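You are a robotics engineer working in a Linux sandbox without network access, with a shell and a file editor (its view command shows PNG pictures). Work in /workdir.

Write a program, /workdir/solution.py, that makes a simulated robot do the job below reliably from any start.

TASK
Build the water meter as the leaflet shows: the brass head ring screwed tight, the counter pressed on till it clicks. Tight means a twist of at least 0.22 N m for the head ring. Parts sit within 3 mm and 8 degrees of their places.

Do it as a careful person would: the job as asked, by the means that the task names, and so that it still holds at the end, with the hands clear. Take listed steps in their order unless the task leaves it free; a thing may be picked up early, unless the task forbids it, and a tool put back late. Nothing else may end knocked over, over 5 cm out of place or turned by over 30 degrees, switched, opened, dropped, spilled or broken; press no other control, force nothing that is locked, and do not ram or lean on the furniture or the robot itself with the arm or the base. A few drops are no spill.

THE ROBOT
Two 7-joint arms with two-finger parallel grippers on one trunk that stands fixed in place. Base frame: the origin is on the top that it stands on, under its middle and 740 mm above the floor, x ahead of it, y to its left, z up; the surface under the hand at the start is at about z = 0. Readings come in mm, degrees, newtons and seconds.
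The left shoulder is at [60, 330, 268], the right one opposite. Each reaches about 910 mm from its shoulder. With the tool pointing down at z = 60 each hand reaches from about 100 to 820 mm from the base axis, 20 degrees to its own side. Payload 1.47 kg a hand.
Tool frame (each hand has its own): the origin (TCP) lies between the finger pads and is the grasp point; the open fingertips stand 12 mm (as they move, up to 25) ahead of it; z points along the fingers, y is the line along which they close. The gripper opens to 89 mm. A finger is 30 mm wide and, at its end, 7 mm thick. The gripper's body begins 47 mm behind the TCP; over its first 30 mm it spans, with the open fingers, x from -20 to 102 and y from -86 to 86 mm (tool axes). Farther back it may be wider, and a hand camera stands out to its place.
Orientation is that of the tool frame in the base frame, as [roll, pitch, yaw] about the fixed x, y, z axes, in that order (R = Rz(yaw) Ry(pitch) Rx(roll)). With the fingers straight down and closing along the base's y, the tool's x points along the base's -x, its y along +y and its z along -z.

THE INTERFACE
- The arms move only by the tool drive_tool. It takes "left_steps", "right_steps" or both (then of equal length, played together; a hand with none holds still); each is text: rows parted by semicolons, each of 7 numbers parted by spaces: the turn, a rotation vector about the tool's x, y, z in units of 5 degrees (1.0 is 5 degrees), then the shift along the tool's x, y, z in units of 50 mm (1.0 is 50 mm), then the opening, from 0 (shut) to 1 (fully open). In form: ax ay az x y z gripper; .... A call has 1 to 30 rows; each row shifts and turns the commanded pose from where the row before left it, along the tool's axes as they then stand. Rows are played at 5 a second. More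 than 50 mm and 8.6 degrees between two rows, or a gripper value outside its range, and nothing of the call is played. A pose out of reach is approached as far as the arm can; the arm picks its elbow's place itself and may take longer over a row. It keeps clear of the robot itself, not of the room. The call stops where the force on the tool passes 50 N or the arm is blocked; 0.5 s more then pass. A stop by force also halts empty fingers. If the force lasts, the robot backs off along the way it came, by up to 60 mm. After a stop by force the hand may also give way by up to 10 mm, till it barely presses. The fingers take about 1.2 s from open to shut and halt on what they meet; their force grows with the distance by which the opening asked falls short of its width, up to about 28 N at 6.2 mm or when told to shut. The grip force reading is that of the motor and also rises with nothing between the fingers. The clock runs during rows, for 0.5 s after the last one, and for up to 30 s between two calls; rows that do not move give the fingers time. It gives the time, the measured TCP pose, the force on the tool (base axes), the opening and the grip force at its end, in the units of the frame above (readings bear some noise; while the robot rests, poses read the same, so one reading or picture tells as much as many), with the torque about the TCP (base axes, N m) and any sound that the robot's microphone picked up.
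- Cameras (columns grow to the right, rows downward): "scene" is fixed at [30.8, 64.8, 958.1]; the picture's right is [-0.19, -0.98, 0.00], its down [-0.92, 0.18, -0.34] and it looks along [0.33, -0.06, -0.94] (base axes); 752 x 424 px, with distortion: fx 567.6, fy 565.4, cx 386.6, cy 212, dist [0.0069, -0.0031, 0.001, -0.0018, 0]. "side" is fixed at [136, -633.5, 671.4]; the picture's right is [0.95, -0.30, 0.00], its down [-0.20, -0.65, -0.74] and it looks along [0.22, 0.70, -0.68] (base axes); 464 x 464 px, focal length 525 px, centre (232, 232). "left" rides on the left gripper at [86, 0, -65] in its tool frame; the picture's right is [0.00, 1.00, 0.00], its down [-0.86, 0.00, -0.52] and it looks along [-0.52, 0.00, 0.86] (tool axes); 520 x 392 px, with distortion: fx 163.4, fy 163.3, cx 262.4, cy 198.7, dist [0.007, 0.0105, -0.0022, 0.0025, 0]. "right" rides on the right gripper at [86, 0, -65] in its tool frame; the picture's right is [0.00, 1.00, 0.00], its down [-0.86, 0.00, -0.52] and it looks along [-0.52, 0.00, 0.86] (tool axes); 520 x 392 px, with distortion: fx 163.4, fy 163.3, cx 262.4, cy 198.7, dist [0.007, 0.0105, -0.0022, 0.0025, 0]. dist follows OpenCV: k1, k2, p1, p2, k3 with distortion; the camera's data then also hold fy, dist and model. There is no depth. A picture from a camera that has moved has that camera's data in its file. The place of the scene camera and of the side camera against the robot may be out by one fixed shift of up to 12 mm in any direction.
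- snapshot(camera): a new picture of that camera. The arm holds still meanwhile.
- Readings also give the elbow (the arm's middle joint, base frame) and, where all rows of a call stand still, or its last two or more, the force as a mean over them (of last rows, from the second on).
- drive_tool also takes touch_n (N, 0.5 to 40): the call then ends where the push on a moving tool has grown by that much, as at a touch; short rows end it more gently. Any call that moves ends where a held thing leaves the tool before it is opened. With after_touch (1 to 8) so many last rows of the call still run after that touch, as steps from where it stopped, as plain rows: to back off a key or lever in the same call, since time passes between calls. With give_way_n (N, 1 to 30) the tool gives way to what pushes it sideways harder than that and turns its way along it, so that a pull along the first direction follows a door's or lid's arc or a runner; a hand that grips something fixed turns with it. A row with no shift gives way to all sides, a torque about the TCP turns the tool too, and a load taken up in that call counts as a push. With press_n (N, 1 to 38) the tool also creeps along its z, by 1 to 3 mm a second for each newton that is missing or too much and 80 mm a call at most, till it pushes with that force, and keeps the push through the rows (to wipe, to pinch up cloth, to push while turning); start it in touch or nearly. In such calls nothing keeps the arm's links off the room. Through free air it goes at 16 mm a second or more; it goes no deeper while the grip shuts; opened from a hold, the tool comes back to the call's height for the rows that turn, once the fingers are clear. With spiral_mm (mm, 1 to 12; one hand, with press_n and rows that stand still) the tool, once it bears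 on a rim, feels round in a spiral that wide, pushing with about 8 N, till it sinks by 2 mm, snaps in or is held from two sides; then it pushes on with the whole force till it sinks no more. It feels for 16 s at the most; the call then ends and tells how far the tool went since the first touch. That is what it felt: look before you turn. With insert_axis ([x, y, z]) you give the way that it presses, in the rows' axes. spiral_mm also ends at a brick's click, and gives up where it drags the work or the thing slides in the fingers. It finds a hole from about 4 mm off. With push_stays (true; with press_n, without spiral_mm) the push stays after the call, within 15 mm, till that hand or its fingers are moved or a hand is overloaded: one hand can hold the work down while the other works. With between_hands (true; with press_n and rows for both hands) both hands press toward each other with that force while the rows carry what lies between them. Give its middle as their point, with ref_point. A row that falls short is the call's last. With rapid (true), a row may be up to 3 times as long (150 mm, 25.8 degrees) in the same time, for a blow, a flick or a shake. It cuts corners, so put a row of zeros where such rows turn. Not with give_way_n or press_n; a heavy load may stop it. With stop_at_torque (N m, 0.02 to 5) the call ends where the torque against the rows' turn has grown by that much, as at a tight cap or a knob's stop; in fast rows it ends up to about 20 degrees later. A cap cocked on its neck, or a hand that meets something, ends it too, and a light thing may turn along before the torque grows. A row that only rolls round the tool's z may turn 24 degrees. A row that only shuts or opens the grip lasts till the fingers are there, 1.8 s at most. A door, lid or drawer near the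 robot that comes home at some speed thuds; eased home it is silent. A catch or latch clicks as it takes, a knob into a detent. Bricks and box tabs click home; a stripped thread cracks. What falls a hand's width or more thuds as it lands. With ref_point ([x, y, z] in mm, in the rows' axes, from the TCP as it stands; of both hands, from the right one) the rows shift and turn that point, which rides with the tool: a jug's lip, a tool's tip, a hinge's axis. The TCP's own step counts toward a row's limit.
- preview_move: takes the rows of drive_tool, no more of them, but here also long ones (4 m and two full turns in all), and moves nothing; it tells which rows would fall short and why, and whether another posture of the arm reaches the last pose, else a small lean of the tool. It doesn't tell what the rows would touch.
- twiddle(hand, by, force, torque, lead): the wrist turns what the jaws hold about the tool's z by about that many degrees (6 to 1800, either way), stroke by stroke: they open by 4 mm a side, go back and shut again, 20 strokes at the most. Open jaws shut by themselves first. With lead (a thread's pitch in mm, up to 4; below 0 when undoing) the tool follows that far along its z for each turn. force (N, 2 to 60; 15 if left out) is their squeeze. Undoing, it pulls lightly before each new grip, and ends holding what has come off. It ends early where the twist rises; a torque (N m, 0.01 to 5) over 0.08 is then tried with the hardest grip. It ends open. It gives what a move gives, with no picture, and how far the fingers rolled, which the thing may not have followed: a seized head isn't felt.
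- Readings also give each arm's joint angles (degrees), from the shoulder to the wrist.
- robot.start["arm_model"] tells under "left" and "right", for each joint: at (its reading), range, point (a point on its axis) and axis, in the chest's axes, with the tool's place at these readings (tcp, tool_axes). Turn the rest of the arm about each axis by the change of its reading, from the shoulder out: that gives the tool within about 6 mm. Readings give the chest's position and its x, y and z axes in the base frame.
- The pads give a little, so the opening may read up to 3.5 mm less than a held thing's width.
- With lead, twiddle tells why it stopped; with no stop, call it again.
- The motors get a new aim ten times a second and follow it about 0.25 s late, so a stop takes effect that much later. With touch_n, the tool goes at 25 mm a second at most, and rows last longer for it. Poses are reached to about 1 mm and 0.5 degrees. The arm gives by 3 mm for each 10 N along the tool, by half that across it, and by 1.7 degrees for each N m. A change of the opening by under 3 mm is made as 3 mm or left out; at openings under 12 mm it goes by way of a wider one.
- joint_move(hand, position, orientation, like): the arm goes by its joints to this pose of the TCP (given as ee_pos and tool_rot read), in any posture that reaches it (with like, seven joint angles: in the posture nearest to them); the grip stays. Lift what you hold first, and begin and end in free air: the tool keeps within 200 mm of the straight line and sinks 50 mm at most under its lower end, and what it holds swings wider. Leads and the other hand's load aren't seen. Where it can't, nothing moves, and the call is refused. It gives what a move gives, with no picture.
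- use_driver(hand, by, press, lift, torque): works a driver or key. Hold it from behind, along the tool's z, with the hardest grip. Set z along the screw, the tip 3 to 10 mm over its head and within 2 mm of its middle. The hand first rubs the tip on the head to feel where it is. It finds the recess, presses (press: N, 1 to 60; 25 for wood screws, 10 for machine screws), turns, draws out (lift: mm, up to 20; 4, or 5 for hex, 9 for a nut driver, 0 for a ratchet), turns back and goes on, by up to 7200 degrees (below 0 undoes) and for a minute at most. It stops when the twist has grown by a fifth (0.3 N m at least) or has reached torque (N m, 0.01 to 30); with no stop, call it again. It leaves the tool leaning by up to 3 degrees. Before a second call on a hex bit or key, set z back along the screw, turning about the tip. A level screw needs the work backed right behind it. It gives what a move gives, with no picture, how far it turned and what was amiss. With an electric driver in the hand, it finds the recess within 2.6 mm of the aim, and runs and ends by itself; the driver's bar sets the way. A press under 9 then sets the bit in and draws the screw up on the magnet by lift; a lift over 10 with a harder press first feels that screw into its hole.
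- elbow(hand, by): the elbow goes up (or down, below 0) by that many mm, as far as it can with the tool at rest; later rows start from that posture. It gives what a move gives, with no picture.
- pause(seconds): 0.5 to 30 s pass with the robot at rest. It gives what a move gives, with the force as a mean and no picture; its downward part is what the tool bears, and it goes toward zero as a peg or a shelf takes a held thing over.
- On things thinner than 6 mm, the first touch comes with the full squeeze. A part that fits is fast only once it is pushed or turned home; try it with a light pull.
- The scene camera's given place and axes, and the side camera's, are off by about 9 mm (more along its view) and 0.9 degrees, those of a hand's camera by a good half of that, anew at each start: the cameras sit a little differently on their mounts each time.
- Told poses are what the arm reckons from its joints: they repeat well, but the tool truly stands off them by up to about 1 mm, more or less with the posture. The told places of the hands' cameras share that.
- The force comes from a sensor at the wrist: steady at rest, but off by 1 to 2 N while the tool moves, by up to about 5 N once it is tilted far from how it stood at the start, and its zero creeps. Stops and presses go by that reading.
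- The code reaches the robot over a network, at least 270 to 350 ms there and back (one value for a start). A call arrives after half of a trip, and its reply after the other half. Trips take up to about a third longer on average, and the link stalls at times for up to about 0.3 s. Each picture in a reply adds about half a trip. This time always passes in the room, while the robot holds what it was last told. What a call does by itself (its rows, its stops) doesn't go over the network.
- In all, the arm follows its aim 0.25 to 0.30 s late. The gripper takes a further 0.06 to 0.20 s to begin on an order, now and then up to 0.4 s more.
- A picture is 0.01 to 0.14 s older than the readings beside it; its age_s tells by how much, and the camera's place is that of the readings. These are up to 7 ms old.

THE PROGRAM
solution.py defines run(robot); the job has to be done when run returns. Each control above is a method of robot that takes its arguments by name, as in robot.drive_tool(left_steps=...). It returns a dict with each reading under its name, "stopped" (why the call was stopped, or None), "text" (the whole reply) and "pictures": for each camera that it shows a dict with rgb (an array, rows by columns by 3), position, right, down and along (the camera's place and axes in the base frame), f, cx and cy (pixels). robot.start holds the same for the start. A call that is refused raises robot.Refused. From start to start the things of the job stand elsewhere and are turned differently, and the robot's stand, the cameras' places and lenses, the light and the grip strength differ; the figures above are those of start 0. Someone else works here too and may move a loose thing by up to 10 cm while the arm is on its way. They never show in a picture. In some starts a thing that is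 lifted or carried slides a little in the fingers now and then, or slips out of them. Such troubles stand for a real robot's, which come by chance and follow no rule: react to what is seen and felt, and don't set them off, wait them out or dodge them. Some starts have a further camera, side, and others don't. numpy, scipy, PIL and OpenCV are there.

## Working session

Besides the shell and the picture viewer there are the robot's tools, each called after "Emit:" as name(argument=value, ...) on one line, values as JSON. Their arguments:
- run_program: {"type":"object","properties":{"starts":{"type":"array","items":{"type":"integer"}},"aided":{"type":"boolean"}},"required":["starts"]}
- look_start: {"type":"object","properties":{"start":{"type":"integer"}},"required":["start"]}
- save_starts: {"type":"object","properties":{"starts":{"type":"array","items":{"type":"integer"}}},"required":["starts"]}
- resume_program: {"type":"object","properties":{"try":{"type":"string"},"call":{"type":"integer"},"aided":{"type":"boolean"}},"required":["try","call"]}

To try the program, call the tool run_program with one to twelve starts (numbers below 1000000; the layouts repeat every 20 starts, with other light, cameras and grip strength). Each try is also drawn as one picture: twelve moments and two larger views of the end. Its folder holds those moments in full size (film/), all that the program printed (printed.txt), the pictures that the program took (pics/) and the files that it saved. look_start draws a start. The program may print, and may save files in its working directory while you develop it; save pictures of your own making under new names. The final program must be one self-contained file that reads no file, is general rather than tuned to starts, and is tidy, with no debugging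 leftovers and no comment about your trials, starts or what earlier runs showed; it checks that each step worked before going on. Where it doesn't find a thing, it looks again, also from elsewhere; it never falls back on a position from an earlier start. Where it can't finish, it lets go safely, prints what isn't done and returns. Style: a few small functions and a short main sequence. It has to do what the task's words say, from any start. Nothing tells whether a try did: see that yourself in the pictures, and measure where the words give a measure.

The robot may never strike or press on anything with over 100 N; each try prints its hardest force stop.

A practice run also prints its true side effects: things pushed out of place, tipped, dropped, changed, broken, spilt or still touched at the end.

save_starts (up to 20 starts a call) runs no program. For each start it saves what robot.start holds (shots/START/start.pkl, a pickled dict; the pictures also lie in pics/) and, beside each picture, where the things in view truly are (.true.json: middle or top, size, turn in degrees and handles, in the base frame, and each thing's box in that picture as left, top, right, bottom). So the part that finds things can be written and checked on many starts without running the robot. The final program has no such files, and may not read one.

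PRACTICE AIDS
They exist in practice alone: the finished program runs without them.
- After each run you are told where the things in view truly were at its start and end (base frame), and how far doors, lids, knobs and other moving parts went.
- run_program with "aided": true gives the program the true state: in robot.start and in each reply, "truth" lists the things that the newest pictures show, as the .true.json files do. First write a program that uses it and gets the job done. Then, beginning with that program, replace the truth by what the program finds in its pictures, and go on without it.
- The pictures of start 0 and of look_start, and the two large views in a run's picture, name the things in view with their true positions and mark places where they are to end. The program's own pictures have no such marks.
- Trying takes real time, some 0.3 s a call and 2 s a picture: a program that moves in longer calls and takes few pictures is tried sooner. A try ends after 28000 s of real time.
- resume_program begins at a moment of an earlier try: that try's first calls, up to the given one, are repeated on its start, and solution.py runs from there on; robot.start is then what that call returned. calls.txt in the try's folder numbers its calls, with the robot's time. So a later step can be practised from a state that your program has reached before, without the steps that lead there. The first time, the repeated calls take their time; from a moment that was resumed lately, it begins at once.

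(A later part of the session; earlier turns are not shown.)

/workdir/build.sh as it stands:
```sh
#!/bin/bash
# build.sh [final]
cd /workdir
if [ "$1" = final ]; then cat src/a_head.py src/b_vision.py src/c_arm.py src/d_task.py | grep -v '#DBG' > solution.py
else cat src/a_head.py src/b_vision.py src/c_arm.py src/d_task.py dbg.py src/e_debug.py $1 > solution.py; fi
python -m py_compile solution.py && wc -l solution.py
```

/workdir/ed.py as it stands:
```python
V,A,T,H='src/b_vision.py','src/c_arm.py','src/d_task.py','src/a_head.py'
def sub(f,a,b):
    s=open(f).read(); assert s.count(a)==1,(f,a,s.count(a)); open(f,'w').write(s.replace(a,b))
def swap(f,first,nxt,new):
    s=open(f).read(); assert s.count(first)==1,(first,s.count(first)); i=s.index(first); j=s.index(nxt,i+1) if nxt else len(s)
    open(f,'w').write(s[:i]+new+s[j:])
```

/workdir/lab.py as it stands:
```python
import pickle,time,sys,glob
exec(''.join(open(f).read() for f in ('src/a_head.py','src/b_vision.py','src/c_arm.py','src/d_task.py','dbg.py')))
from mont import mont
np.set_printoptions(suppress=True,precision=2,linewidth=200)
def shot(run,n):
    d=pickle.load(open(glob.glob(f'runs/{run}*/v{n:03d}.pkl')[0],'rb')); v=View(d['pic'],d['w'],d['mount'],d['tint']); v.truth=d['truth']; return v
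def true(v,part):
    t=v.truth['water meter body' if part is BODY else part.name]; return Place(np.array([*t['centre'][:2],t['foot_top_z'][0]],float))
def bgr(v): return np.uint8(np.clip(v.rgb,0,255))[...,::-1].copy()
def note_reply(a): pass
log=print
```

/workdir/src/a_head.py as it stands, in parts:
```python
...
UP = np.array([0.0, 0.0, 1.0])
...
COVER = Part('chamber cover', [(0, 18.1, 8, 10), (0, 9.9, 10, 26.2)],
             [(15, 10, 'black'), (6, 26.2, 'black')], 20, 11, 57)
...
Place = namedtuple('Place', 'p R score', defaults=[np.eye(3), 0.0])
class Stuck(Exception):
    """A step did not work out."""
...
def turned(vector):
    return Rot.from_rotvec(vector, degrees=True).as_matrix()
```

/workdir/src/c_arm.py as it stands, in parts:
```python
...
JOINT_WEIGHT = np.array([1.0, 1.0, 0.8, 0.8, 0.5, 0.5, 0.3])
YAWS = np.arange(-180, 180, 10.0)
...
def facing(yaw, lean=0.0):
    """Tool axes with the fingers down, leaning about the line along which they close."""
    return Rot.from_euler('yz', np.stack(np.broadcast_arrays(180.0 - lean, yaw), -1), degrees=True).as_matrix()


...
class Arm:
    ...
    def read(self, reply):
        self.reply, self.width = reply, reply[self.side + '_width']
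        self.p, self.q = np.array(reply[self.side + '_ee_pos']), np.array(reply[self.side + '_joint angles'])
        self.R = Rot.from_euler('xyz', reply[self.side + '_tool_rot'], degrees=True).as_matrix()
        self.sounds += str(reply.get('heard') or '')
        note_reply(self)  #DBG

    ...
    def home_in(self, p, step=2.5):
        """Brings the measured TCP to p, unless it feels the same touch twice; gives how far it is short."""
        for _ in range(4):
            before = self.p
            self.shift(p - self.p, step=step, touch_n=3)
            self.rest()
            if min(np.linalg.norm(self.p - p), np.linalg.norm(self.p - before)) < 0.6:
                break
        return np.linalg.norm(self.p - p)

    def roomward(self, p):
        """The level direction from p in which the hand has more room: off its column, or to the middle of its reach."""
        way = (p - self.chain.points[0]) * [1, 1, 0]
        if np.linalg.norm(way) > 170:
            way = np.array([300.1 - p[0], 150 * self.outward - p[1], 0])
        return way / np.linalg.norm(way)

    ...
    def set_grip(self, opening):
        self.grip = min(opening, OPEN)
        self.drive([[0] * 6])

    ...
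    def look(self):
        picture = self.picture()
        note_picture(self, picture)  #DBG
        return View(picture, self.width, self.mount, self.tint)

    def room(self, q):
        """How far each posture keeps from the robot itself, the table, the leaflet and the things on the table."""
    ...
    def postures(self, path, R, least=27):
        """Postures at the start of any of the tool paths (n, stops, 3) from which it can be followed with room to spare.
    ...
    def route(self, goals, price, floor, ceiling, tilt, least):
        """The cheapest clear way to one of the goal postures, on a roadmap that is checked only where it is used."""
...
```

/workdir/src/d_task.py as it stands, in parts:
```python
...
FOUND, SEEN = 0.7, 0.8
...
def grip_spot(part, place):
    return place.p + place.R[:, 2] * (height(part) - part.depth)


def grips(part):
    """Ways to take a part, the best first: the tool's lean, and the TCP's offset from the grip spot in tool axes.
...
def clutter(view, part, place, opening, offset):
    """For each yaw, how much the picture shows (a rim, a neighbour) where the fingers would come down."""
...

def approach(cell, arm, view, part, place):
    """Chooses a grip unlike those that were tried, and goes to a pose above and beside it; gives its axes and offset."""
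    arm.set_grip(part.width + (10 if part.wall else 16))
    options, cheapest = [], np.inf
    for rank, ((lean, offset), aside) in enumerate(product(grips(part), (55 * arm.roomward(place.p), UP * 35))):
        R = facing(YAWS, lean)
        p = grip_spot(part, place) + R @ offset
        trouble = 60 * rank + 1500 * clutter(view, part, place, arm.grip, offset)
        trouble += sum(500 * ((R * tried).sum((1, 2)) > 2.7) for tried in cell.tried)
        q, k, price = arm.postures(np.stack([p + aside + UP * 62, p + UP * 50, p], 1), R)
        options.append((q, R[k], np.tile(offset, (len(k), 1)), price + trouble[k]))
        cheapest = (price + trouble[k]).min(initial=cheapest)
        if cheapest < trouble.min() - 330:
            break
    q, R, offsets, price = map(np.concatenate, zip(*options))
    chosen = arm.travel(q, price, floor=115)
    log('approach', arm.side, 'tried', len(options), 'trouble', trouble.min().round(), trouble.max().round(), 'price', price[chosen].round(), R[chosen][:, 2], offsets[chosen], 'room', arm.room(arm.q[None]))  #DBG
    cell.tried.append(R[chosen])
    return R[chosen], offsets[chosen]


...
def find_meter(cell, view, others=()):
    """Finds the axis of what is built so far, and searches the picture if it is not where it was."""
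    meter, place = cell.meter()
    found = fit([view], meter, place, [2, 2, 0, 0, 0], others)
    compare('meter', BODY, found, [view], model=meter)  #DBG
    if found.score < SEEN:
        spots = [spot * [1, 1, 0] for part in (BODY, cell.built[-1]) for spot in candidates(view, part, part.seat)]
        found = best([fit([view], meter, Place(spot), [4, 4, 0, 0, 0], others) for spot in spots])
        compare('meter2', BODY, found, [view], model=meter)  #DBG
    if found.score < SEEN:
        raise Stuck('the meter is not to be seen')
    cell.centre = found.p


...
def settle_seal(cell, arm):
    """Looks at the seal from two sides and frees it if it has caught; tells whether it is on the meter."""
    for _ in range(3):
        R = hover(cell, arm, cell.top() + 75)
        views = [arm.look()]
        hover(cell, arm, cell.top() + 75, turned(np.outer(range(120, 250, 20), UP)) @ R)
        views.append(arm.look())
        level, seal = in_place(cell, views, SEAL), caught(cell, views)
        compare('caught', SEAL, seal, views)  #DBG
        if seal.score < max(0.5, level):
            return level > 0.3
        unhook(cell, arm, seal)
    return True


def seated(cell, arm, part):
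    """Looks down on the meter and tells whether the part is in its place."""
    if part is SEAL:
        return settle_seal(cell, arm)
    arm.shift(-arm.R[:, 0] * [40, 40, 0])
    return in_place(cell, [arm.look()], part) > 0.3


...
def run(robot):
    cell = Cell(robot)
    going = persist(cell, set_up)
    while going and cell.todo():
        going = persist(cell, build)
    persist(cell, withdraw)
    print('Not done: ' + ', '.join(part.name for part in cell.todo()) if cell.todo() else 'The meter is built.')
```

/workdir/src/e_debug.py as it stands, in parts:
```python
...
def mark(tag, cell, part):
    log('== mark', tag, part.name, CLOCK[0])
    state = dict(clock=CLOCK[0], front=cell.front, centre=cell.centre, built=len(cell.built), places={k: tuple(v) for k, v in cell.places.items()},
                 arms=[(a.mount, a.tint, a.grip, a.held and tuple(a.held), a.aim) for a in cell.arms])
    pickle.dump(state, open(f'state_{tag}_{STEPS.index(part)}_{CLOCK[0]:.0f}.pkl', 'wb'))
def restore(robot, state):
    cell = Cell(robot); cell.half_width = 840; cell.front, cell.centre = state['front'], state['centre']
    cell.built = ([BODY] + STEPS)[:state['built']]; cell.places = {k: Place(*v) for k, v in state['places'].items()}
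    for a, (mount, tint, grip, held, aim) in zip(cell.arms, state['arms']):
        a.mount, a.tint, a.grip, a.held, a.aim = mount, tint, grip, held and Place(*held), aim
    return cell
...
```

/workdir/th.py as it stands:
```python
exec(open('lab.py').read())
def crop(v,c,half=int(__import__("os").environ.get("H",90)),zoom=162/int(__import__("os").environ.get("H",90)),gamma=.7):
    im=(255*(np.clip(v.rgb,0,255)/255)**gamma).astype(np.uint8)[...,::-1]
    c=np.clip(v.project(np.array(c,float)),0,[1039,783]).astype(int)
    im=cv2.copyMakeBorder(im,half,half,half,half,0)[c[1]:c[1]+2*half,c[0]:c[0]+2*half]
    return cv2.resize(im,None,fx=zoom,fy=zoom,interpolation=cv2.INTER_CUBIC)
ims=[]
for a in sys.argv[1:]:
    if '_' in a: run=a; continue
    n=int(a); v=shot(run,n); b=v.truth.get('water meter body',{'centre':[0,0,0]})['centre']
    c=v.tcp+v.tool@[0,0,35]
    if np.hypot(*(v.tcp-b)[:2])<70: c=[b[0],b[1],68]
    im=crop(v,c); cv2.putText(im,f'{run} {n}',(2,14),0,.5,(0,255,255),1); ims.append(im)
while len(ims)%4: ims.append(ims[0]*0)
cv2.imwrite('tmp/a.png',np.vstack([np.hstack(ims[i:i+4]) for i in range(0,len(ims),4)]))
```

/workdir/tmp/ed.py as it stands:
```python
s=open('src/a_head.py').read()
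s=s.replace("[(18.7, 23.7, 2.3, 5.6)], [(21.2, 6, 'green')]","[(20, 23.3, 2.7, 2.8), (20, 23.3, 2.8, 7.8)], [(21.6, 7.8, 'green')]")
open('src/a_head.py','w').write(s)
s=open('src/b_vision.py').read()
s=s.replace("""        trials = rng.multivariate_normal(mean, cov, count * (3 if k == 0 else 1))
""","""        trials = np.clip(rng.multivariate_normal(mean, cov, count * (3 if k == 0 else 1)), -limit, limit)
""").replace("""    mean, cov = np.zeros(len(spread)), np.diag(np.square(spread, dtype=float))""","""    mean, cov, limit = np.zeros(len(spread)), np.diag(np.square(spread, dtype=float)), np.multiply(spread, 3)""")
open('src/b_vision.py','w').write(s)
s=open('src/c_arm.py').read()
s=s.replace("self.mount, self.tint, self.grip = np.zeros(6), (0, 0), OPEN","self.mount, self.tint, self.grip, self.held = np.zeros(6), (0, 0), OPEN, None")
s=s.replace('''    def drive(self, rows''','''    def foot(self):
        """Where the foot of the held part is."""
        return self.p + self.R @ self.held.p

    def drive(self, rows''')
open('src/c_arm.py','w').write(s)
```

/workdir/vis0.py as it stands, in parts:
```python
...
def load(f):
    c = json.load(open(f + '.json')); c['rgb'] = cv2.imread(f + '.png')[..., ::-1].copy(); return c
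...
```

```bash
cd /workdir; c() { sed -E 's/ +/ /g; s/stopped in row [0-9]+ \((left|right) hand\): //; s/ F \[[^]]*\]//' | cut -c1-${1:-130}; }; sed -n 118,175p runs/058_start4/log.txt | grep -vE 'level|slid|same|mark (grip|lower|fasten)' | c; echo; sed -n 68,88p runs/058_start9/log.txt | c; for s in 2 4 6 7 8 9 10 12; do echo "#$s"; grep -A7 -m1 'mark grip seal' runs/058_start$s/log.txt | grep -E 'same|meter|hang' | c 100;  grep -E 'true release.* w [34]\.' runs/058_start$s/log.txt | c 100; done
```

```text
 true release ([267.0, -14.0, 58.0], [41.0, 75.0], 0) tcp [264.8 -15.8 76.8] w 55.0 25.3
v038 seated head ring q 2.58 p [266.3 -15.2 40. ] t 0 err [-0.7 -1.2 -0.9] tt 0
v039 ring head ring q 2.56 p [267.1 -14.7 41.4] t 0 err [ 0.1 -0.7 0.5] tt 0
 * 582.8 right [267.1 -13.8 75.5] w 68.2 'the twist at the wrist rose to the torque asked for', 'fingers rolled': 1060.0, 'strokes
 true release ([267.0, -14.0, 54.0], [37.0, 71.0], 0) tcp [267.1 -13.8 75.5] w 68.2 0.0
== mark build counter 587.7
v040 find counter q 1.99 p [ 250.4 -358.9 3. ] t 0 err [-2.6 2.1 -1.8] tt 0
approach right tried 1 trouble 281.0 1196.0 price -169.0 [ 0. -0. -1.] [ -0. -0. -23.55] room [100.32]
down [-0.1 -0.6 -0.3]
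no route 0
no route 1
refused [ 84. -36. -46. 154. 59. -9. 57.] [71.36] False
refused [ 89. -22. -33. 152. -16. 48. 8.] [66.56] True
refused [ 49. -37. -10. 154. 76. -9. 44.] [98.99] False
refused [ 19. -23. 38. 151. 19. 48. -18.] [66.56] True
refused [ 80. -35. -42. 154. 61. -9. 61.] [74.63] False
refused [ 82. -20. -25. 152. -11. 47. 16.] [70.88] True
refused [ 76. -35. -37. 154. 64. -10. 65.] [79.29] False
refused [ 73. -18. -15. 152. -6. 46. 23.] [76.34] True
STUCK the arm finds no way
 * 663.1 right [ 252.4 -361.4 42.6] w 42.5 "touch
 * 665.5 right [ 252.5 -361.3 42.6] w 42.5 "touch
 true release ([251.0, -360.0, 17.0], [5.0, 29.0], 0) tcp [ 252.4 -361.4 42.6] w 42.5 25.2
== mark build counter 672.6
v044 seated counter q 0.02 p [267.4 -17. 75.2] t 0 err [ 16.4 343. 70.4] tt 0
v045 find counter q 2.20 p [ 250.5 -363.3 3. ] t 0 err [-0.5 -3.3 -1.8] tt 0
approach right tried 1 trouble 590.0 1634.0 price 140.0 [-0. -0. -1.] [ -0. -0. -23.55] room [97.01]
down [ 0.5 -0.1 0.3]
no route 0
no route 1
refused [-118. 13. -20. 112. 88. -7. 140.] [132.39] False
refused [-86. 6. -54. 116. 11. 58. 121.] [154.68] True
refused [-156. 48. -18. 67. 98. 5. 49.] [181.94] False
refused [-151. 64. -56. 50. 47. 74. 11.] [178.53] True
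refused [-164. 27. 6. 81. 78. 15. 51.] [181.28] False
refused [-166. 23. -7. 77. 7. 95. 15.] [179.] True
refused [-166. 13. -17. 101. 84. 8. 115.] [160.03] False
refused [-165. 8. -30. 100. 5. 73. 149.] [125.75] True
STUCK the arm finds no way
 * 782.1 right [ 250.9 -362.2 42.6] w 42.9 "touch
 * 784.6 right [ 249.7 -362.5 42.4] w 42.9 "touch
 true release ([252.0, -361.0, 17.0], [5.0, 29.0], 0) tcp [ 249.8 -362.5 42.4] w 42.9 25.1
== mark build counter 792.7
no route 0
v049 seated counter q 0.02 p [267.4 -20. 71.4] t 0 err [ 15.4 341. 66.6] tt 0
mount left [-1.64 -3.54 -0.55 0.09 0.23 0.27] [ 0.06 -0.03]
mount right [-2.14 -6.06 8.54 0. -0.07 0.33] [ 0.13 -0.06]
v050 find counter q 2.13 p [ 248.6 -362.5 3. ] t 0 err [-3.4 -1.5 -1.8] tt 0
approach right tried 1 trouble 999.0 2032.0 price 549.0 [ 0. 0. -1.] [ -0. -0. -23.55] room [96.41]
down [-0.3 -0.4 -0.2]

v021 level chamber c q 1.68 p [284.1 15.4 5. ] t 0 err [0.1 0.4 0.1] tt 0 [1.56 1.81] 0.87
down [ 0.2 -0.1 0. ]
v022 level chamber c q 1.63 p [284.2 15.5 4.9] t 0 err [ 0.2 0.5 -0. ] tt 0 [1.56 1.81 1.6 ] 0.88
== mark grip chamber cover 263.7
 * 272.5 left [ 237. -132.1 128.1] w 0.0 'stopped (left hand): the held thing left the tool
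STUCK the chamber cover slipped out
== mark build chamber cover 276.7
v024 seated chamber c q 0.22 p [ 265.5 -162. 52.5] t 0 err [ 84.5 -211. 47.6] tt 0
v025 find chamber c q 1.61 p [181.1 50.2 3. ] t 0 err [ 0.1 1.2 -1.9] tt 0
approach left tried 1 trouble 1099.0 2158.0 price 651.0 [ 0. -0. -1.] [ -0. -0. -24.99] room [103.9]
v027 level chamber c q 2.72 p [180.6 50.3 4.8] t 0 err [-0.4 1.3 -0.1] tt 0 [2.59 2.87] 1.01
down [-0.5 -0.3 -0.2]
v028 level chamber c q 2.44 p [180.7 50.2 4.8] t 0 err [-0.3 1.2 -0.1] tt 0 [2.6 2.87 1.79] 1.01
== mark grip chamber cover 314.8
v029 same chamber c q 2.20 p [ 282.2 -126. 87.8] t 0 err [ 0.2 -0. -0.1] tt 0
v029 slid chamber c q 2.24 p [ 282.7 -125.1 87.3] t 2 err [ 0.5 0.5 -0.6] tt 0
v029 meter body q 1.36 p [ 262.1 -160.7 0. ] t 0 err [ 0.1 -0.7 0. ] tt 0
== mark lower chamber cover 333.1
 miss 20.6
 * 336.6 left [ 261.6 -161.9 96.6] w 19.8 "touch
 miss -0.5
#2
v029 same sealing r q 1.56 p [233.3 -44.6 98.6] t 0 err [-0.7 0.4 0.5] tt 2
v029 meter body q 1.83 p [266.9 -65. 0. ] t 0 err [-0.1 -1. 0. ] tt 0
 hang 0.5
 true release ([268.0, -66.0, 72.0], [67.0, 77.0], 2) tcp [260.2 -85.9 99.3] w 3.9 26.0
#4
v030 same sealing r q 1.77 p [297.3 -33.1 98.3] t 0 err [ 0.3 -3.1 -2.8] tt 9
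v030 meter body q 1.38 p [267.6 -14.1 0. ] t 0 err [ 0.6 -1.1 0. ] tt 0
 hang 0.0
 true release ([266.0, -11.0, 74.0], [65.0, 82.0], 8) tcp [274.6 8.9 99.7] w 3.9 24.1
#6
v029 same sealing r q 1.76 p [237.8 -56.8 98.5] t 0 err [ 0.8 -0.8 -3.6] tt 13
v029 meter body q 1.52 p [199.4 -48.1 0. ] t 0 err [-0.6 1.9 0. ] tt 0
 hang -0.6
 true release ([198.0, -47.0, 74.0], [64.0, 83.0], 11) tcp [199.8 -24.8 97.9] w 4.5 25.9
#7
v029 same sealing r q 1.66 p [248.7 -49.5 98.4] t 0 err [-0.3 -0.5 -0.7] tt 5
v029 meter body q 1.28 p [237.1 -16.1 0. ] t 0 err [ 0.1 -0.1 0. ] tt 0
 hang 0.2
 true release ([236.0, -15.0, 72.0], [65.0, 78.0], 5) tcp [256.1 -5.7 98.6] w 3.5 25.8
#8
v033 same sealing r q 2.28 p [375.8 -58.4 98.6] t 0 err [ 0.8 -0.4 1.5] tt 1
v033 meter body q 1.21 p [363.9 -24. 0. ] t 0 err [ 0.9 -1. 0. ] tt 0
 hang -0.2
 true release ([364.0, -23.0, 70.0], [66.0, 74.0], 1) tcp [383.1 -13.3 98.7] w 4.0 25.5
#9
v035 same sealing r q 1.77 p [ 244.3 -194.3 98.5] t 0 err [ 0.3 -1.3 1.4] tt 1
v035 meter body q 1.04 p [ 261.8 -161.5 0. ] t 0 err [-0.2 -1.5 0. ] tt 0
 hang 0.6
 true release ([261.0, -162.0, 70.0], [65.0, 75.0], 1) tcp [ 281.6 -169.3 99.7] w 3.4 25.5
#10
v029 same sealing r q 1.44 p [ 291.3 -156.8 98.8] t 0 err [-0.7 0.2 1.7] tt 3
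v029 meter body q 1.22 p [ 278.7 -126. 0. ] t 0 err [-0.3 0. 0. ] tt 0
 hang 0.5
 true release ([279.0, -125.0, 70.0], [65.0, 75.0], 2) tcp [ 299. -120.1 98.3] w 3.6 23.5
#12
v029 same sealing r q 1.06 p [ 310.2 -202. 98.4] t 0 err [-0.8 -1. 0.3] tt 4
v029 meter body q 0.96 p [ 293. -172.1 0. ] t 0 err [-0. -0.1 0. ] tt 0
 hang 0.3
 true release ([292.0, -171.0, 71.0], [66.0, 77.0], 4) tcp [ 310. -159.1 98.9] w 3.7 25.3
```

```bash
cd /workdir; python - <<'E'
from ed import *
sub('src/e_debug.py',"a.held and tuple(a.held), a.aim) for a in cell.arms])","a.held and tuple(a.held), a.aim) for a in cell.arms], q=[a.q for a in cell.arms])")
E
cat > off.py <<'E'
exec(open('lab.py').read())
exec(open('src/e_debug.py').read().split('def restore')[1].split('def truly')[0].join(['def restore','']))
class Fake:
    class Refused(Exception): pass
    def __init__(s,n): s.start=pickle.load(open(f'shots/{n%20}/start.pkl','rb'))
def offline(run,tag,idx,nth=0):
    st=pickle.load(open(sorted(glob.glob(f'runs/{run}/state_{tag}_{idx}_*.pkl'))[nth],'rb'))
    cell=restore(Fake(int(run.split('start')[1])),st)
    for i,a in enumerate(cell.arms):
        a.p,a.R=a.aim; a.width=a.grip
        a.q=st['q'][i] if 'q' in st else a.postures(a.p[None,None],a.R[None])[0][0]
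    return cell
E
cat > tv.py <<'E'
exec(open('off.py').read())
cell=offline('058_start4','grip',6); arm=cell.arms[1]; arm.width=43
print(arm.chain.low,arm.chain.high,cell.front,cell.centre)
arm.held=Place(UP*37,turned([0,180,0])); spot=cell.centre+UP*71
R=facing(YAWS,0); down=spot-R@arm.held.p; over=down+UP*(98-71)
G,k,price=arm.postures(np.stack([over-R[:,:,0]*[40,40,0],over,down],1),R)
fam=lambda q:(np.sign(q[:,3])*2+np.sign(q[:,5])).astype(int)
print('goals',len(G),np.unique(fam(G),return_counts=True))
S,k,_=arm.postures(np.tile([[251,-360,136.]],(36,1,1)),facing(YAWS))
print('starts',np.unique(fam(S),return_counts=True))
for f in np.unique(fam(S)):
  for q in S[fam(S)==f][::max(1,(fam(S)==f).sum()//6)]:
    arm.q=q; best=np.argsort(np.linalg.norm((G-q)*JOINT_WEIGHT,axis=1)+price)[:150]
    p=arm.route(G[best],price[best],127,267,30,26); print(f,q.round(),None if p is None else (len(p[0]),p[0][-1].round()))
E
time python tv.py
```

```text
[-175. -116. -175.   -3. -175.  -95. -175.] [175. 118. 175. 181. 175. 178. 175.] 400.77228067067995 [266.41 -17.05   0.  ]
goals 390 (array([1, 3]), array([181, 209]))
starts (array([1, 3]), array([367, 112]))
1 [  72.   69. -120.  159. -125.  -80.   91.] (2, array([ 114.,   51.,  -91.,  123., -125.,  -71.,   66.]))
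1 [  80.   57. -121.  157. -130.  -70.   40.] (2, array([ 114.,   51.,  -91.,  123., -125.,  -71.,   66.]))
1 [  69.   76. -119.  160. -122.  -86.  -24.] (2, array([ 107.,   57.,  -87.,  111., -120.,  -76.,  -10.]))
1 [  70.   74. -119.  160. -123.  -85.  -83.] (2, array([ 107.,   57.,  -87.,  111., -120.,  -76.,  -10.]))
1 [  91.   42. -124.  155. -140.  -60. -115.] (2, array([ 119.,   48.,  -84.,  116., -128.,  -69., -126.]))
1 [  69.   75. -119.  160. -122.  -86.  147.] (2, array([ 114.,   51.,  -91.,  123., -125.,  -71.,   66.]))
1 [  69.   76. -119.  160. -122.  -86.   96.] (2, array([ 114.,   51.,  -91.,  123., -125.,  -71.,   66.]))
3 [ 49. -92. -53. 169. -54.  98.  41.] (2, array([ 90., -21., -33., 152., -15.,  48.,  19.]))
3 [-125.   98.  125.  169.  -57.  104.   15.] (2, array([-47.,  64., 109., 146., -60.,  78.,  21.]))
3 [ 50. -92. -54. 169. -54.  98. -49.] (2, array([ 80., -19., -26., 151., -12.,  47., -17.]))
3 [-142.   79.  133.  171.  -46.   85.  -98.] (2, array([-112.,   17.,  164.,  151.,   -6.,   46.,  -32.]))
3 [  47.  -89.  -52.  170.  -53.   95. -131.] (2, array([ 66., -16., -14., 150.,  -5.,  46., -44.]))
3 [ 48. -89. -53. 170. -53.  96. 149.] (2, array([ 90., -21., -33., 152., -15.,  48.,  19.]))
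3 [ 33. -74. -43. 172. -42.  80.  47.] (2, array([ 60., -17.,  -7., 151.,  -3.,  46., -35.]))
real	0m5.126s
user	0m3.917s
sys	0m0.700s
```

```bash
cd /workdir; cat > c.sh <<'E'
sed -E 's/ +/ /g; s/stopped in row [0-9]+ \((left|right) hand\): //; s/ F \[[^]]*\]//' | cut -c1-${1:-130}
E
chmod +x c.sh; sed -n 96,110p runs/058_start12/log.txt | ./c.sh; sed -n 99,108p runs/058_start6/log.txt | ./c.sh; grep -h caught runs/058*/log.txt | awk '{printf "%s ", $6}'; echo; grep -h 'seated seal' runs/058*/log.txt | awk '{printf "%s ", $6}'; echo;  grep -h 'seated imp' runs/058*/log.txt | awk '{printf "%s ", $5}'; echo; grep -h ' meter ' runs/058*/log.txt | awk '{print $5}' | sort -n | head -12 | tr '\n' ' '; H=100 python th.py 058_start12 29 30 31 32 33 34 35 058_start4 37
```

```text
 true release ([292.0, -171.0, 71.0], [66.0, 77.0], 4) tcp [ 310. -159.1 98.9] w 3.7 25.3
v031 seated sealing r q 0.55 p [ 294.4 -170.8 48.5] t 0 err [ 2.4 -0.8 -10.6] tt 27
v031 caught sealing r q 1.04 p [ 291.6 -171.6 60.9] t 29 err [-0.7 0.2 1.4] tt 27
 * 428.0 right [ 291.6 -160.2 97.2] w 43.9 "touch
 * 430.9 right [ 291.8 -160. 96.5] w 43.9 "touch
 * 433.8 right [ 291.5 -159.6 96.1] w 43.9 "touch
 true level ([292.0, -167.0, 68.0], [59.0, 77.0], 9) tcp [ 291.5 -159.7 96.1] w 43.9 0.6
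 true pushed ([292.0, -169.0, 60.0], [45.0, 76.0], 24) tcp [ 292.5 -168.3 95.5] w 43.9 0.1
v033 seated sealing r q 0.89 p [ 292.2 -169.9 48.5] t 0 err [ 0.2 -0.9 -7.6] tt 24
v033 caught sealing r q 1.12 p [ 292.7 -171.2 58. ] t 28 err [-0. -0.5 1.5] tt 24
 true level ([294.0, -172.0, 48.0], [44.0, 52.0], 0) tcp [ 287.9 -161.1 90.3] w 43.9 0.1
 true pushed ([294.0, -172.0, 48.0], [44.0, 52.0], 0) tcp [ 291.2 -168.9 90.7] w 43.9 0.0
v035 seated sealing r q 0.80 p [ 293. -171.8 44.9] t 0 err [-1. 0.2 0.8] tt 0
v035 caught sealing r q 0.33 p [ 293. -173. 57.9] t 34 err [-2.6 0.6 13.1] tt 0
== mark fasten sealing ring 488.9
v031 caught sealing r q 1.12 p [199.2 -48.9 59.9] t 36 err [-0.3 0.8 -1. ] tt 33
 * 411.1 right [191.4 -38.9 97. ] w 44.0 "touch
 * 413.9 right [191.1 -38.8 96.2] w 44.0 "touch
 * 416.7 right [191.4 -38.8 95.9] w 44.0 "touch
 true level ([197.0, -45.0, 71.0], [67.0, 75.0], 0) tcp [191.3 -38.7 96. ] w 44.0 0.3
 true pushed ([201.0, -50.0, 48.0], [44.0, 52.0], 0) tcp [196.7 -45.3 96. ] w 44.0 0.2
v033 seated sealing r q 0.93 p [200.1 -48.4 41.5] t 0 err [-0.9 1.6 -2.6] tt 0
v033 caught sealing r q 0.35 p [200.1 -49. 57.8] t 36 err [-3.2 0.7 12.9] tt 0
== mark fasten sealing ring 436.7
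== mark build head ring 436.7
0.53 1.04 1.12 0.33 0.34 0.42 1.12 0.35 0.43 0.38 0.39 
0.96 0.55 0.89 0.80 0.85 0.82 0.83 0.93 1.09 0.84 0.97 
0.67 0.39 0.55 0.52 0.34 0.63 0.53 0.43 
0.87 0.87 0.88 0.92 0.96 1.03 1.04 1.15 1.20 1.20 1.21 1.22 
```

View /workdir/tmp/a.png

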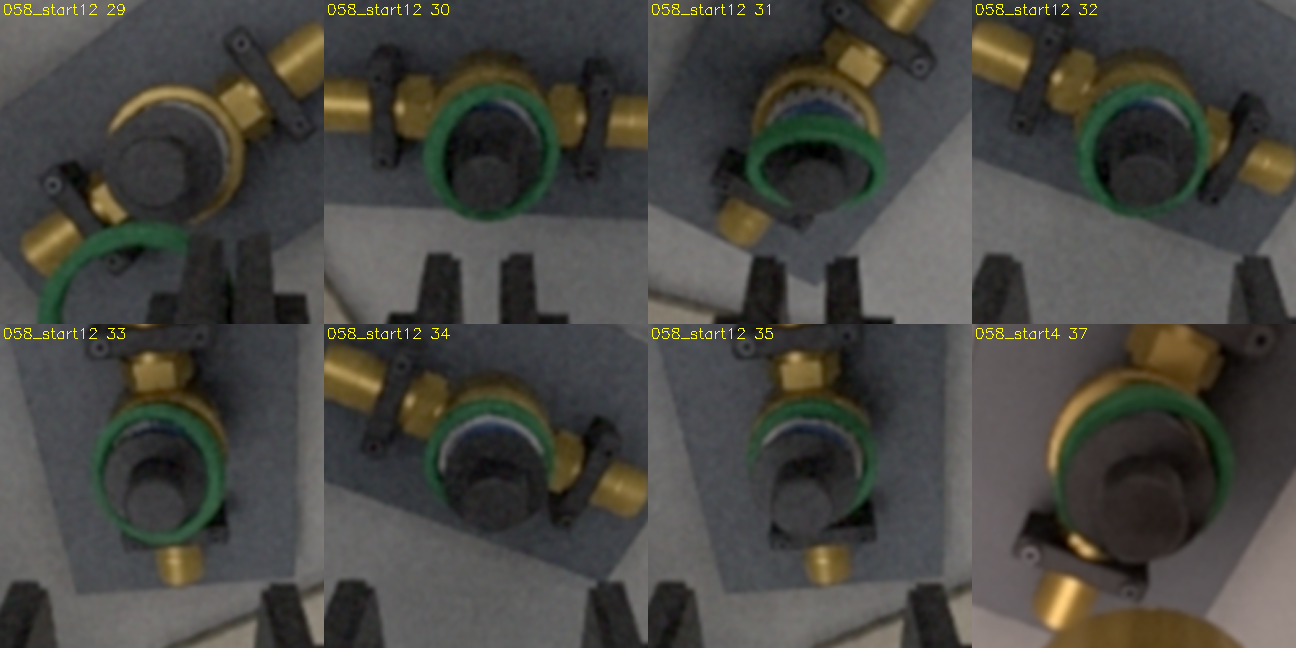

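```bash
cd /workdir; python - <<'E'
from ed import *
swap(T,"def approach(","    q, R, offsets, price = map(",'''def approach(cell, arm, view, part, place):
    """Chooses a grip unlike those that were tried, from which the way to the meter is short.
    Goes to a pose above and beside it, and gives its axes and offset."""
    arm.set_grip(part.width + (10 if part.wall else 16))
    onward = arm.postures(np.tile(cell.centre + UP * 125, (len(YAWS), 1, 1)), facing(YAWS, grips(part)[0][0]))[0]
    options, cheapest = [], np.inf
    for rank, ((lean, offset), aside) in enumerate(product(grips(part), (55 * arm.roomward(place.p), UP * 35))):
        R = facing(YAWS, lean)
        p = grip_spot(part, place) + R @ offset
        trouble = 60 * rank + 1500 * clutter(view, part, place, arm.grip, offset)
        trouble += sum(500 * ((R * tried).sum((1, 2)) > 2.7) for tried in cell.tried)
        q, k, price = arm.postures(np.stack([p + aside + UP * 62, p + UP * 50, p], 1), R)
        price += trouble[k] + 4 * np.maximum(cdist(q * JOINT_WEIGHT, onward * JOINT_WEIGHT).min(1, initial=300) - 110, 0)
        options.append((q, R[k], np.tile(offset, (len(k), 1)), price))
        cheapest = price.min(initial=cheapest)
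        if cheapest < trouble.min() - 330:
            break
''')
sub(T,"[arm.look()], part) > 0.3","[arm.look()], part) > (0.5 if part is COVER else 0.2)")
sub(T,"""    if found.score < SEEN:
        spots""","""    if found.score < FOUND:
        spots""")
sub(T,"""    if found.score < SEEN:
        raise Stuck('the meter""","""    if found.score < FOUND:
        raise Stuck('the meter""")
sub(T,"""    for _ in range(3):
        R = hover""","""    for _ in range(4):
        R = hover""")
sub(T,"'room', arm.room(arm.q[None]))","'room', arm.room(arm.q[None]), arm.q.round(), cdist(arm.q[None] * JOINT_WEIGHT, onward * JOINT_WEIGHT).min().round())")
E
./build.sh
```

```text
1089 solution.py
```

Emit:
run_program(starts=[11,13,14,15,16,17,18,19], aided=true)

```text
start 11: the program ran to its end; ended at 1504 s after 831 calls; force stops 0; side effects: none; picture: runs/059_start11/film.png
truly, at the start (base frame, mm): water meter body middle [290.0, 9.0, 22.0], turned -165.0 degrees; strainer basket middle [250.0, 194.0, 22.0], turned 69.0 degrees; measuring chamber middle [345.0, 324.0, 26.0], turned -100.0 degrees; impeller middle [204.0, 234.0, 29.0], turned -10.0 degrees; chamber cover middle [329.0, 180.0, 18.0], turned -94.0 degrees; sealing ring middle [240.0, -321.0, 9.0], turned -76.0 degrees; head ring middle [385.0, -365.0, 22.0], turned 18.0 degrees; counter middle [363.0, -234.0, 17.0], turned -63.0 degrees; water meter leaflet middle [579.0, 24.0, 133.0], turned -90.0 degrees; meter insert tray middle [293.0, 238.0, 6.0], turned -94.0 degrees; meter head tray middle [302.0, -296.0, 6.0], turned -78.0 degrees
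truly, at the end (base frame, mm): water meter body middle [290.0, 9.0, 22.0], turned -165.0 degrees; strainer basket middle [290.0, 8.0, 36.0], turned 49.0 degrees; measuring chamber middle [290.0, 8.0, 42.0], turned -151.0 degrees; impeller middle [290.0, 8.0, 50.0], turned -50.0 degrees; chamber cover middle [290.0, 8.0, 70.0], turned 177.0 degrees; sealing ring middle [291.0, 8.0, 48.0], turned -96.0 degrees; head ring middle [290.0, 9.0, 54.0], turned -43.0 degrees; counter middle [456.0, -178.0, 12.0], turned -58.0 degrees; meter head tray middle [302.0, -296.0, 6.0], turned -78.0 degrees; meter insert tray middle [293.0, 238.0, 6.0], turned -94.0 degrees
Setback: the sealing ring slipped out.
Setback: the counter slipped out.
Setback: the counter is not to be found.
Setback: the counter is not to be found.
Setback: the counter is not to be found.
Setback: the counter is not to be found.
Setback: the counter is not to be found.
Not done: counter

start 13: the program ran to its end; ended at 716 s after 355 calls; force stops 0; side effects: none; picture: runs/059_start13/film.png
truly, at the start (base frame, mm): water meter body middle [288.0, -10.0, 22.0], turned -172.0 degrees; strainer basket middle [218.0, 203.0, 22.0], turned 90.0 degrees; measuring chamber middle [239.0, 303.0, 26.0], turned 99.0 degrees; impeller middle [168.0, 189.0, 29.0], turned -26.0 degrees; chamber cover middle [318.0, 132.0, 18.0], turned -139.0 degrees; sealing ring middle [93.0, -230.0, 4.0], turned 150.0 degrees; head ring middle [372.0, -279.0, 22.0], turned 84.0 degrees; counter middle [307.0, -323.0, 17.0], turned -86.0 degrees; meter insert tray middle [259.0, 217.0, 6.0], turned -93.0 degrees; water meter leaflet middle [551.0, -18.0, 133.0], turned -91.0 degrees; meter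 head tray middle [314.0, -280.0, 6.0], turned -86.0 degrees
truly, at the end (base frame, mm): water meter body middle [288.0, -10.0, 22.0], turned -172.0 degrees; strainer basket middle [289.0, -10.0, 36.0], turned -171.0 degrees; measuring chamber middle [288.0, -10.0, 42.0], turned 59.0 degrees; impeller middle [288.0, -10.0, 50.0], turned -19.0 degrees; chamber cover middle [288.0, -10.0, 70.0], turned -151.0 degrees; sealing ring middle [288.0, -10.0, 48.0], turned 37.0 degrees; head ring middle [288.0, -10.0, 54.0], turned 27.0 degrees; counter middle [288.0, -10.0, 83.0], turned -38.0 degrees; meter head tray middle [314.0, -280.0, 6.0], turned -86.0 degrees; meter insert tray middle [259.0, 217.0, 6.0], turned -93.0 degrees
The meter is built.

start 14: the program ran to its end; ended at 709 s after 358 calls; force stops 0; side effects: none; picture: runs/059_start14/film.png
truly, at the start (base frame, mm): water meter body middle [283.0, -121.0, 22.0], turned 146.0 degrees; strainer basket middle [49.0, 81.0, 17.0], turned 10.0 degrees; measuring chamber middle [265.0, 44.0, 26.0], turned -172.0 degrees; impeller middle [230.0, 210.0, 29.0], turned -90.0 degrees; chamber cover middle [272.0, 141.0, 18.0], turned -115.0 degrees; sealing ring middle [184.0, -364.0, 9.0], turned -118.0 degrees; head ring middle [298.0, -381.0, 22.0], turned 166.0 degrees; counter middle [314.0, -463.0, 17.0], turned -61.0 degrees; meter insert tray middle [296.0, 128.0, 6.0], turned -96.0 degrees; water meter leaflet middle [565.0, -145.0, 133.0], turned -89.0 degrees
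truly, at the end (base frame, mm): water meter body middle [283.0, -121.0, 22.0], turned 146.0 degrees; strainer basket middle [284.0, -121.0, 36.0], turned 137.0 degrees; measuring chamber middle [283.0, -120.0, 42.0], turned -143.0 degrees; impeller middle [283.0, -121.0, 50.0], turned -172.0 degrees; chamber cover middle [283.0, -121.0, 70.0], turned 175.0 degrees; sealing ring middle [283.0, -120.0, 48.0], turned -139.0 degrees; head ring middle [283.0, -121.0, 54.0], turned 110.0 degrees; counter middle [283.0, -121.0, 83.0], turned -111.0 degrees; meter head tray middle [243.0, -370.0, 6.0], turned -88.0 degrees
The meter is built.

start 15: the program ran to its end; ended at 718 s after 362 calls; force stops 0; side effects: none; picture: runs/059_start15/film.png
truly, at the start (base frame, mm): water meter body middle [342.0, -33.0, 22.0], turned -29.0 degrees; strainer basket middle [103.0, 179.0, 17.0], turned 121.0 degrees; measuring chamber middle [315.0, 324.0, 26.0], turned -21.0 degrees; impeller middle [282.0, 239.0, 29.0], turned 80.0 degrees; chamber cover middle [317.0, 131.0, 18.0], turned 51.0 degrees; sealing ring middle [144.0, -231.0, 4.0], turned 143.0 degrees; head ring middle [393.0, -229.0, 22.0], turned 79.0 degrees; counter middle [314.0, -230.0, 17.0], turned -70.0 degrees; meter insert tray middle [334.0, 235.0, 6.0], turned -85.0 degrees; water meter leaflet middle [580.0, -30.0, 133.0], turned -92.0 degrees; meter head tray middle [320.0, -260.0, 6.0], turned -90.0 degrees
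truly, at the end (base frame, mm): water meter body middle [341.0, -32.0, 22.0], turned -29.0 degrees; strainer basket middle [341.0, -32.0, 36.0], turned 111.0 degrees; measuring chamber middle [341.0, -33.0, 42.0], turned 19.0 degrees; impeller middle [341.0, -33.0, 50.0], turned 76.0 degrees; chamber cover middle [341.0, -32.0, 70.0], turned 139.0 degrees; sealing ring middle [341.0, -32.0, 48.0], turned 38.0 degrees; head ring middle [341.0, -32.0, 54.0], turned 102.0 degrees; counter middle [341.0, -32.0, 83.0], turned -40.0 degrees; meter head tray middle [320.0, -260.0, 6.0], turned -90.0 degrees; meter insert tray middle [334.0, 235.0, 6.0], turned -85.0 degrees
Setback: the head ring has moved.
The meter is built.

start 16: the program ran to its end; ended at 721 s after 365 calls; force stops 0; side effects: none; picture: runs/059_start16/film.png
truly, at the start (base frame, mm): water meter body middle [228.0, -64.0, 22.0], turned -80.0 degrees; strainer basket middle [121.0, 173.0, 17.0], turned -99.0 degrees; measuring chamber middle [362.0, 243.0, 26.0], turned -165.0 degrees; impeller middle [221.0, 234.0, 29.0], turned -159.0 degrees; chamber cover middle [376.0, 144.0, 18.0], turned -83.0 degrees; sealing ring middle [199.0, -326.0, 9.0], turned -55.0 degrees; head ring middle [286.0, -220.0, 22.0], turned 92.0 degrees; counter middle [348.0, -384.0, 17.0], turned 50.0 degrees; water meter leaflet middle [567.0, -123.0, 133.0], turned -93.0 degrees; meter insert tray middle [296.0, 185.0, 6.0], turned -79.0 degrees; meter head tray middle [262.0, -314.0, 6.0], turned -81.0 degrees
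truly, at the end (base frame, mm): water meter body middle [228.0, -64.0, 22.0], turned -80.0 degrees; strainer basket middle [228.0, -64.0, 36.0], turned -69.0 degrees; measuring chamber middle [228.0, -63.0, 42.0], turned -103.0 degrees; chamber cover middle [228.0, -63.0, 70.0], turned -29.0 degrees; sealing ring middle [228.0, -64.0, 48.0], turned -73.0 degrees; head ring middle [228.0, -64.0, 54.0], turned 100.0 degrees; counter middle [228.0, -63.0, 83.0], turned 140.0 degrees; meter head tray middle [262.0, -314.0, 6.0], turned -81.0 degrees; meter insert tray middle [296.0, 185.0, 6.0], turned -79.0 degrees
Setback: the impeller has moved.
The meter is built.

start 17: the program ran to its end; ended at 667 s after 326 calls; force stops 0; side effects: none; picture: runs/059_start17/film.png
truly, at the start (base frame, mm): water meter body middle [368.0, 8.0, 22.0], turned -177.0 degrees; strainer basket middle [251.0, 149.0, 22.0], turned -122.0 degrees; measuring chamber middle [312.0, 249.0, 26.0], turned 87.0 degrees; impeller middle [106.0, 216.0, 24.0], turned -96.0 degrees; chamber cover middle [440.0, 277.0, 15.0], turned -16.0 degrees; sealing ring middle [280.0, -188.0, 9.0], turned -105.0 degrees; head ring middle [370.0, -233.0, 22.0], turned 10.0 degrees; counter middle [291.0, -291.0, 17.0], turned -105.0 degrees; water meter leaflet middle [606.0, -62.0, 133.0], turned -97.0 degrees; meter insert tray middle [320.0, 220.0, 6.0], turned -90.0 degrees; meter head tray middle [312.0, -254.0, 6.0], turned -105.0 degrees
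truly, at the end (base frame, mm): water meter body middle [368.0, 7.0, 22.0], turned -177.0 degrees; strainer basket middle [367.0, 7.0, 36.0], turned -162.0 degrees; measuring chamber middle [367.0, 7.0, 42.0], turned 36.0 degrees; impeller middle [367.0, 7.0, 50.0], turned -110.0 degrees; chamber cover middle [368.0, 7.0, 70.0], turned -54.0 degrees; sealing ring middle [368.0, 7.0, 48.0], turned 163.0 degrees; head ring middle [368.0, 7.0, 54.0], turned 167.0 degrees; counter middle [368.0, 7.0, 83.0], turned 54.0 degrees; meter head tray middle [312.0, -254.0, 6.0], turned -105.0 degrees; meter insert tray middle [320.0, 220.0, 6.0], turned -90.0 degrees
The meter is built.

start 18: the program ran to its end; ended at 735 s after 372 calls; force stops 0; side effects: none; picture: runs/059_start18/film.png
truly, at the start (base frame, mm): water meter body middle [193.0, -70.0, 22.0], turned 115.0 degrees; strainer basket middle [94.0, 116.0, 17.0], turned -28.0 degrees; measuring chamber middle [314.0, 240.0, 26.0], turned 178.0 degrees; impeller middle [222.0, 172.0, 29.0], turned 20.0 degrees; chamber cover middle [385.0, 39.0, 13.0], turned -164.0 degrees; sealing ring middle [211.0, -286.0, 9.0], turned -82.0 degrees; head ring middle [302.0, -278.0, 22.0], turned -82.0 degrees; counter middle [301.0, -353.0, 17.0], turned -107.0 degrees; water meter leaflet middle [540.0, -15.0, 133.0], turned -88.0 degrees; meter insert tray middle [294.0, 197.0, 6.0], turned -95.0 degrees; meter head tray middle [266.0, -334.0, 6.0], turned -82.0 degrees
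truly, at the end (base frame, mm): water meter body middle [193.0, -70.0, 22.0], turned 115.0 degrees; strainer basket middle [193.0, -71.0, 36.0], turned 122.0 degrees; measuring chamber middle [193.0, -71.0, 42.0], turned -171.0 degrees; impeller middle [193.0, -72.0, 50.0], turned -3.0 degrees; chamber cover middle [193.0, -71.0, 70.0], turned 146.0 degrees; sealing ring middle [193.0, -70.0, 48.0], turned -132.0 degrees; head ring middle [193.0, -70.0, 54.0], turned -90.0 degrees; counter middle [193.0, -71.0, 83.0], turned -57.0 degrees; meter head tray middle [266.0, -334.0, 6.0], turned -82.0 degrees; meter insert tray middle [294.0, 197.0, 6.0], turned -95.0 degrees
Setback: the sealing ring slipped out.
The meter is built.

start 19: the program ran to its end; ended at 682 s after 348 calls; force stops 0; side effects: none; picture: runs/059_start19/film.png
truly, at the start (base frame, mm): water meter body middle [326.0, -20.0, 22.0], turned 147.0 degrees; strainer basket middle [164.0, 310.0, 22.0], turned 145.0 degrees; measuring chamber middle [359.0, 215.0, 21.0], turned -7.0 degrees; impeller middle [178.0, 231.0, 29.0], turned 24.0 degrees; chamber cover middle [285.0, 139.0, 18.0], turned 84.0 degrees; sealing ring middle [76.0, -188.0, 4.0], turned 31.0 degrees; head ring middle [284.0, -301.0, 22.0], turned -85.0 degrees; counter middle [337.0, -367.0, 17.0], turned -86.0 degrees; water meter leaflet middle [570.0, -123.0, 133.0], turned -88.0 degrees; meter head tray middle [311.0, -281.0, 6.0], turned -81.0 degrees; meter insert tray middle [236.0, 217.0, 6.0], turned -94.0 degrees
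truly, at the end (base frame, mm): water meter body middle [326.0, -20.0, 22.0], turned 147.0 degrees; strainer basket middle [327.0, -20.0, 36.0], turned -153.0 degrees; measuring chamber middle [328.0, -20.0, 42.0], turned -117.0 degrees; impeller middle [327.0, -19.0, 50.0], turned 38.0 degrees; chamber cover middle [327.0, -20.0, 70.0], turned 44.0 degrees; sealing ring middle [327.0, -20.0, 48.0], turned -70.0 degrees; head ring middle [326.0, -20.0, 54.0], turned -50.0 degrees; counter middle [327.0, -20.0, 83.0], turned -26.0 degrees; meter head tray middle [311.0, -281.0, 6.0], turned -81.0 degrees; meter insert tray middle [236.0, 217.0, 6.0], turned -94.0 degrees
The meter is built.
```

```bash
cd /workdir; python sm.py 059
```

```text
## 059_start11 {'it sank': 1, 'roll': 1080}
   L90 * 358.5 right [ 227. -301.1 107.8] w 0.0 LEFT
   L91 the sealing ring slipped out
   L141 the counter slipped out
   L155 the counter is not to be found
   L168 the counter is not to be found
   L182 the counter is not to be found
   L195 the counter is not to be found
   L209 the counter is not to be found
## 059_start13 {'it sank': 2, 'roll': 1089}
## 059_start14 {'it sank': 2, 'roll': 1089}
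   L100 unhook
## 059_start15 {'roll': 1090, 'it sank': 1}
   L103 the head ring has moved
## 059_start16 {'roll': 1088, 'it sank': 1}
   L51 v015 tilted impeller q 1.38 p [220. 239.4 6.3] t 8 err [-0.2 2.3 0.5] tt 0
   L54 the impeller has moved
## 059_start17 {'it sank': 1, 'roll': 1090}
   L70 v021 tilted chamber c q 2.79 p [437.3 278.1 2.8] t 11 err [-0.4 0.7 0.7] tt 12
   L73 v022 tilted chamber c q 2.45 p [437.2 278.6 2.1] t 12 err [-0.2 1.1 -0.1] tt 12
## 059_start18 {'it sank': 2, 'roll': 1132}
   L90 * 391.0 right [ 231.8 -283.5 61.4] w 0.0 LEFT
   L91 the sealing ring slipped out
## 059_start19 {'it sank': 1, 'roll': 1090}
survey body 1.44@16v000 count 2.08@14v000 head 2.18@16v000 seali 1.69@14v000 chamb 2.24@16v000 impel 1.26@16v000 measu 1.41@11v000 strai 1.31@16v000
find strai 1.53@18v001 measu 0.91@11v007 impel 1.31@11v013 chamb 0.79@14v019 seali 1.71@16v030 head 1.85@16v037 count 0.17@11v072
level strai 1.65@16v004 measu 1.63@19v010 impel 1.14@16v015 chamb 1.53@17v022 seali 1.64@16v033 head 0.26@15v034 count 1.82@17v042
same strai 1.33@11v005 measu 1.23@19v011 impel 0.98@16v022 chamb 0.84@13v024 seali 1.37@16v034 head 2.18@16v041 count 1.59@17v043
meter body 0.9@17v036
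seated strai 0.62@11v006 measu 0.51@11v012 impel 0.02@16v017 chamb 1.11@19v024 seali 0.05@11v030 head 0.06@15v035 count 0.02@11v050
```

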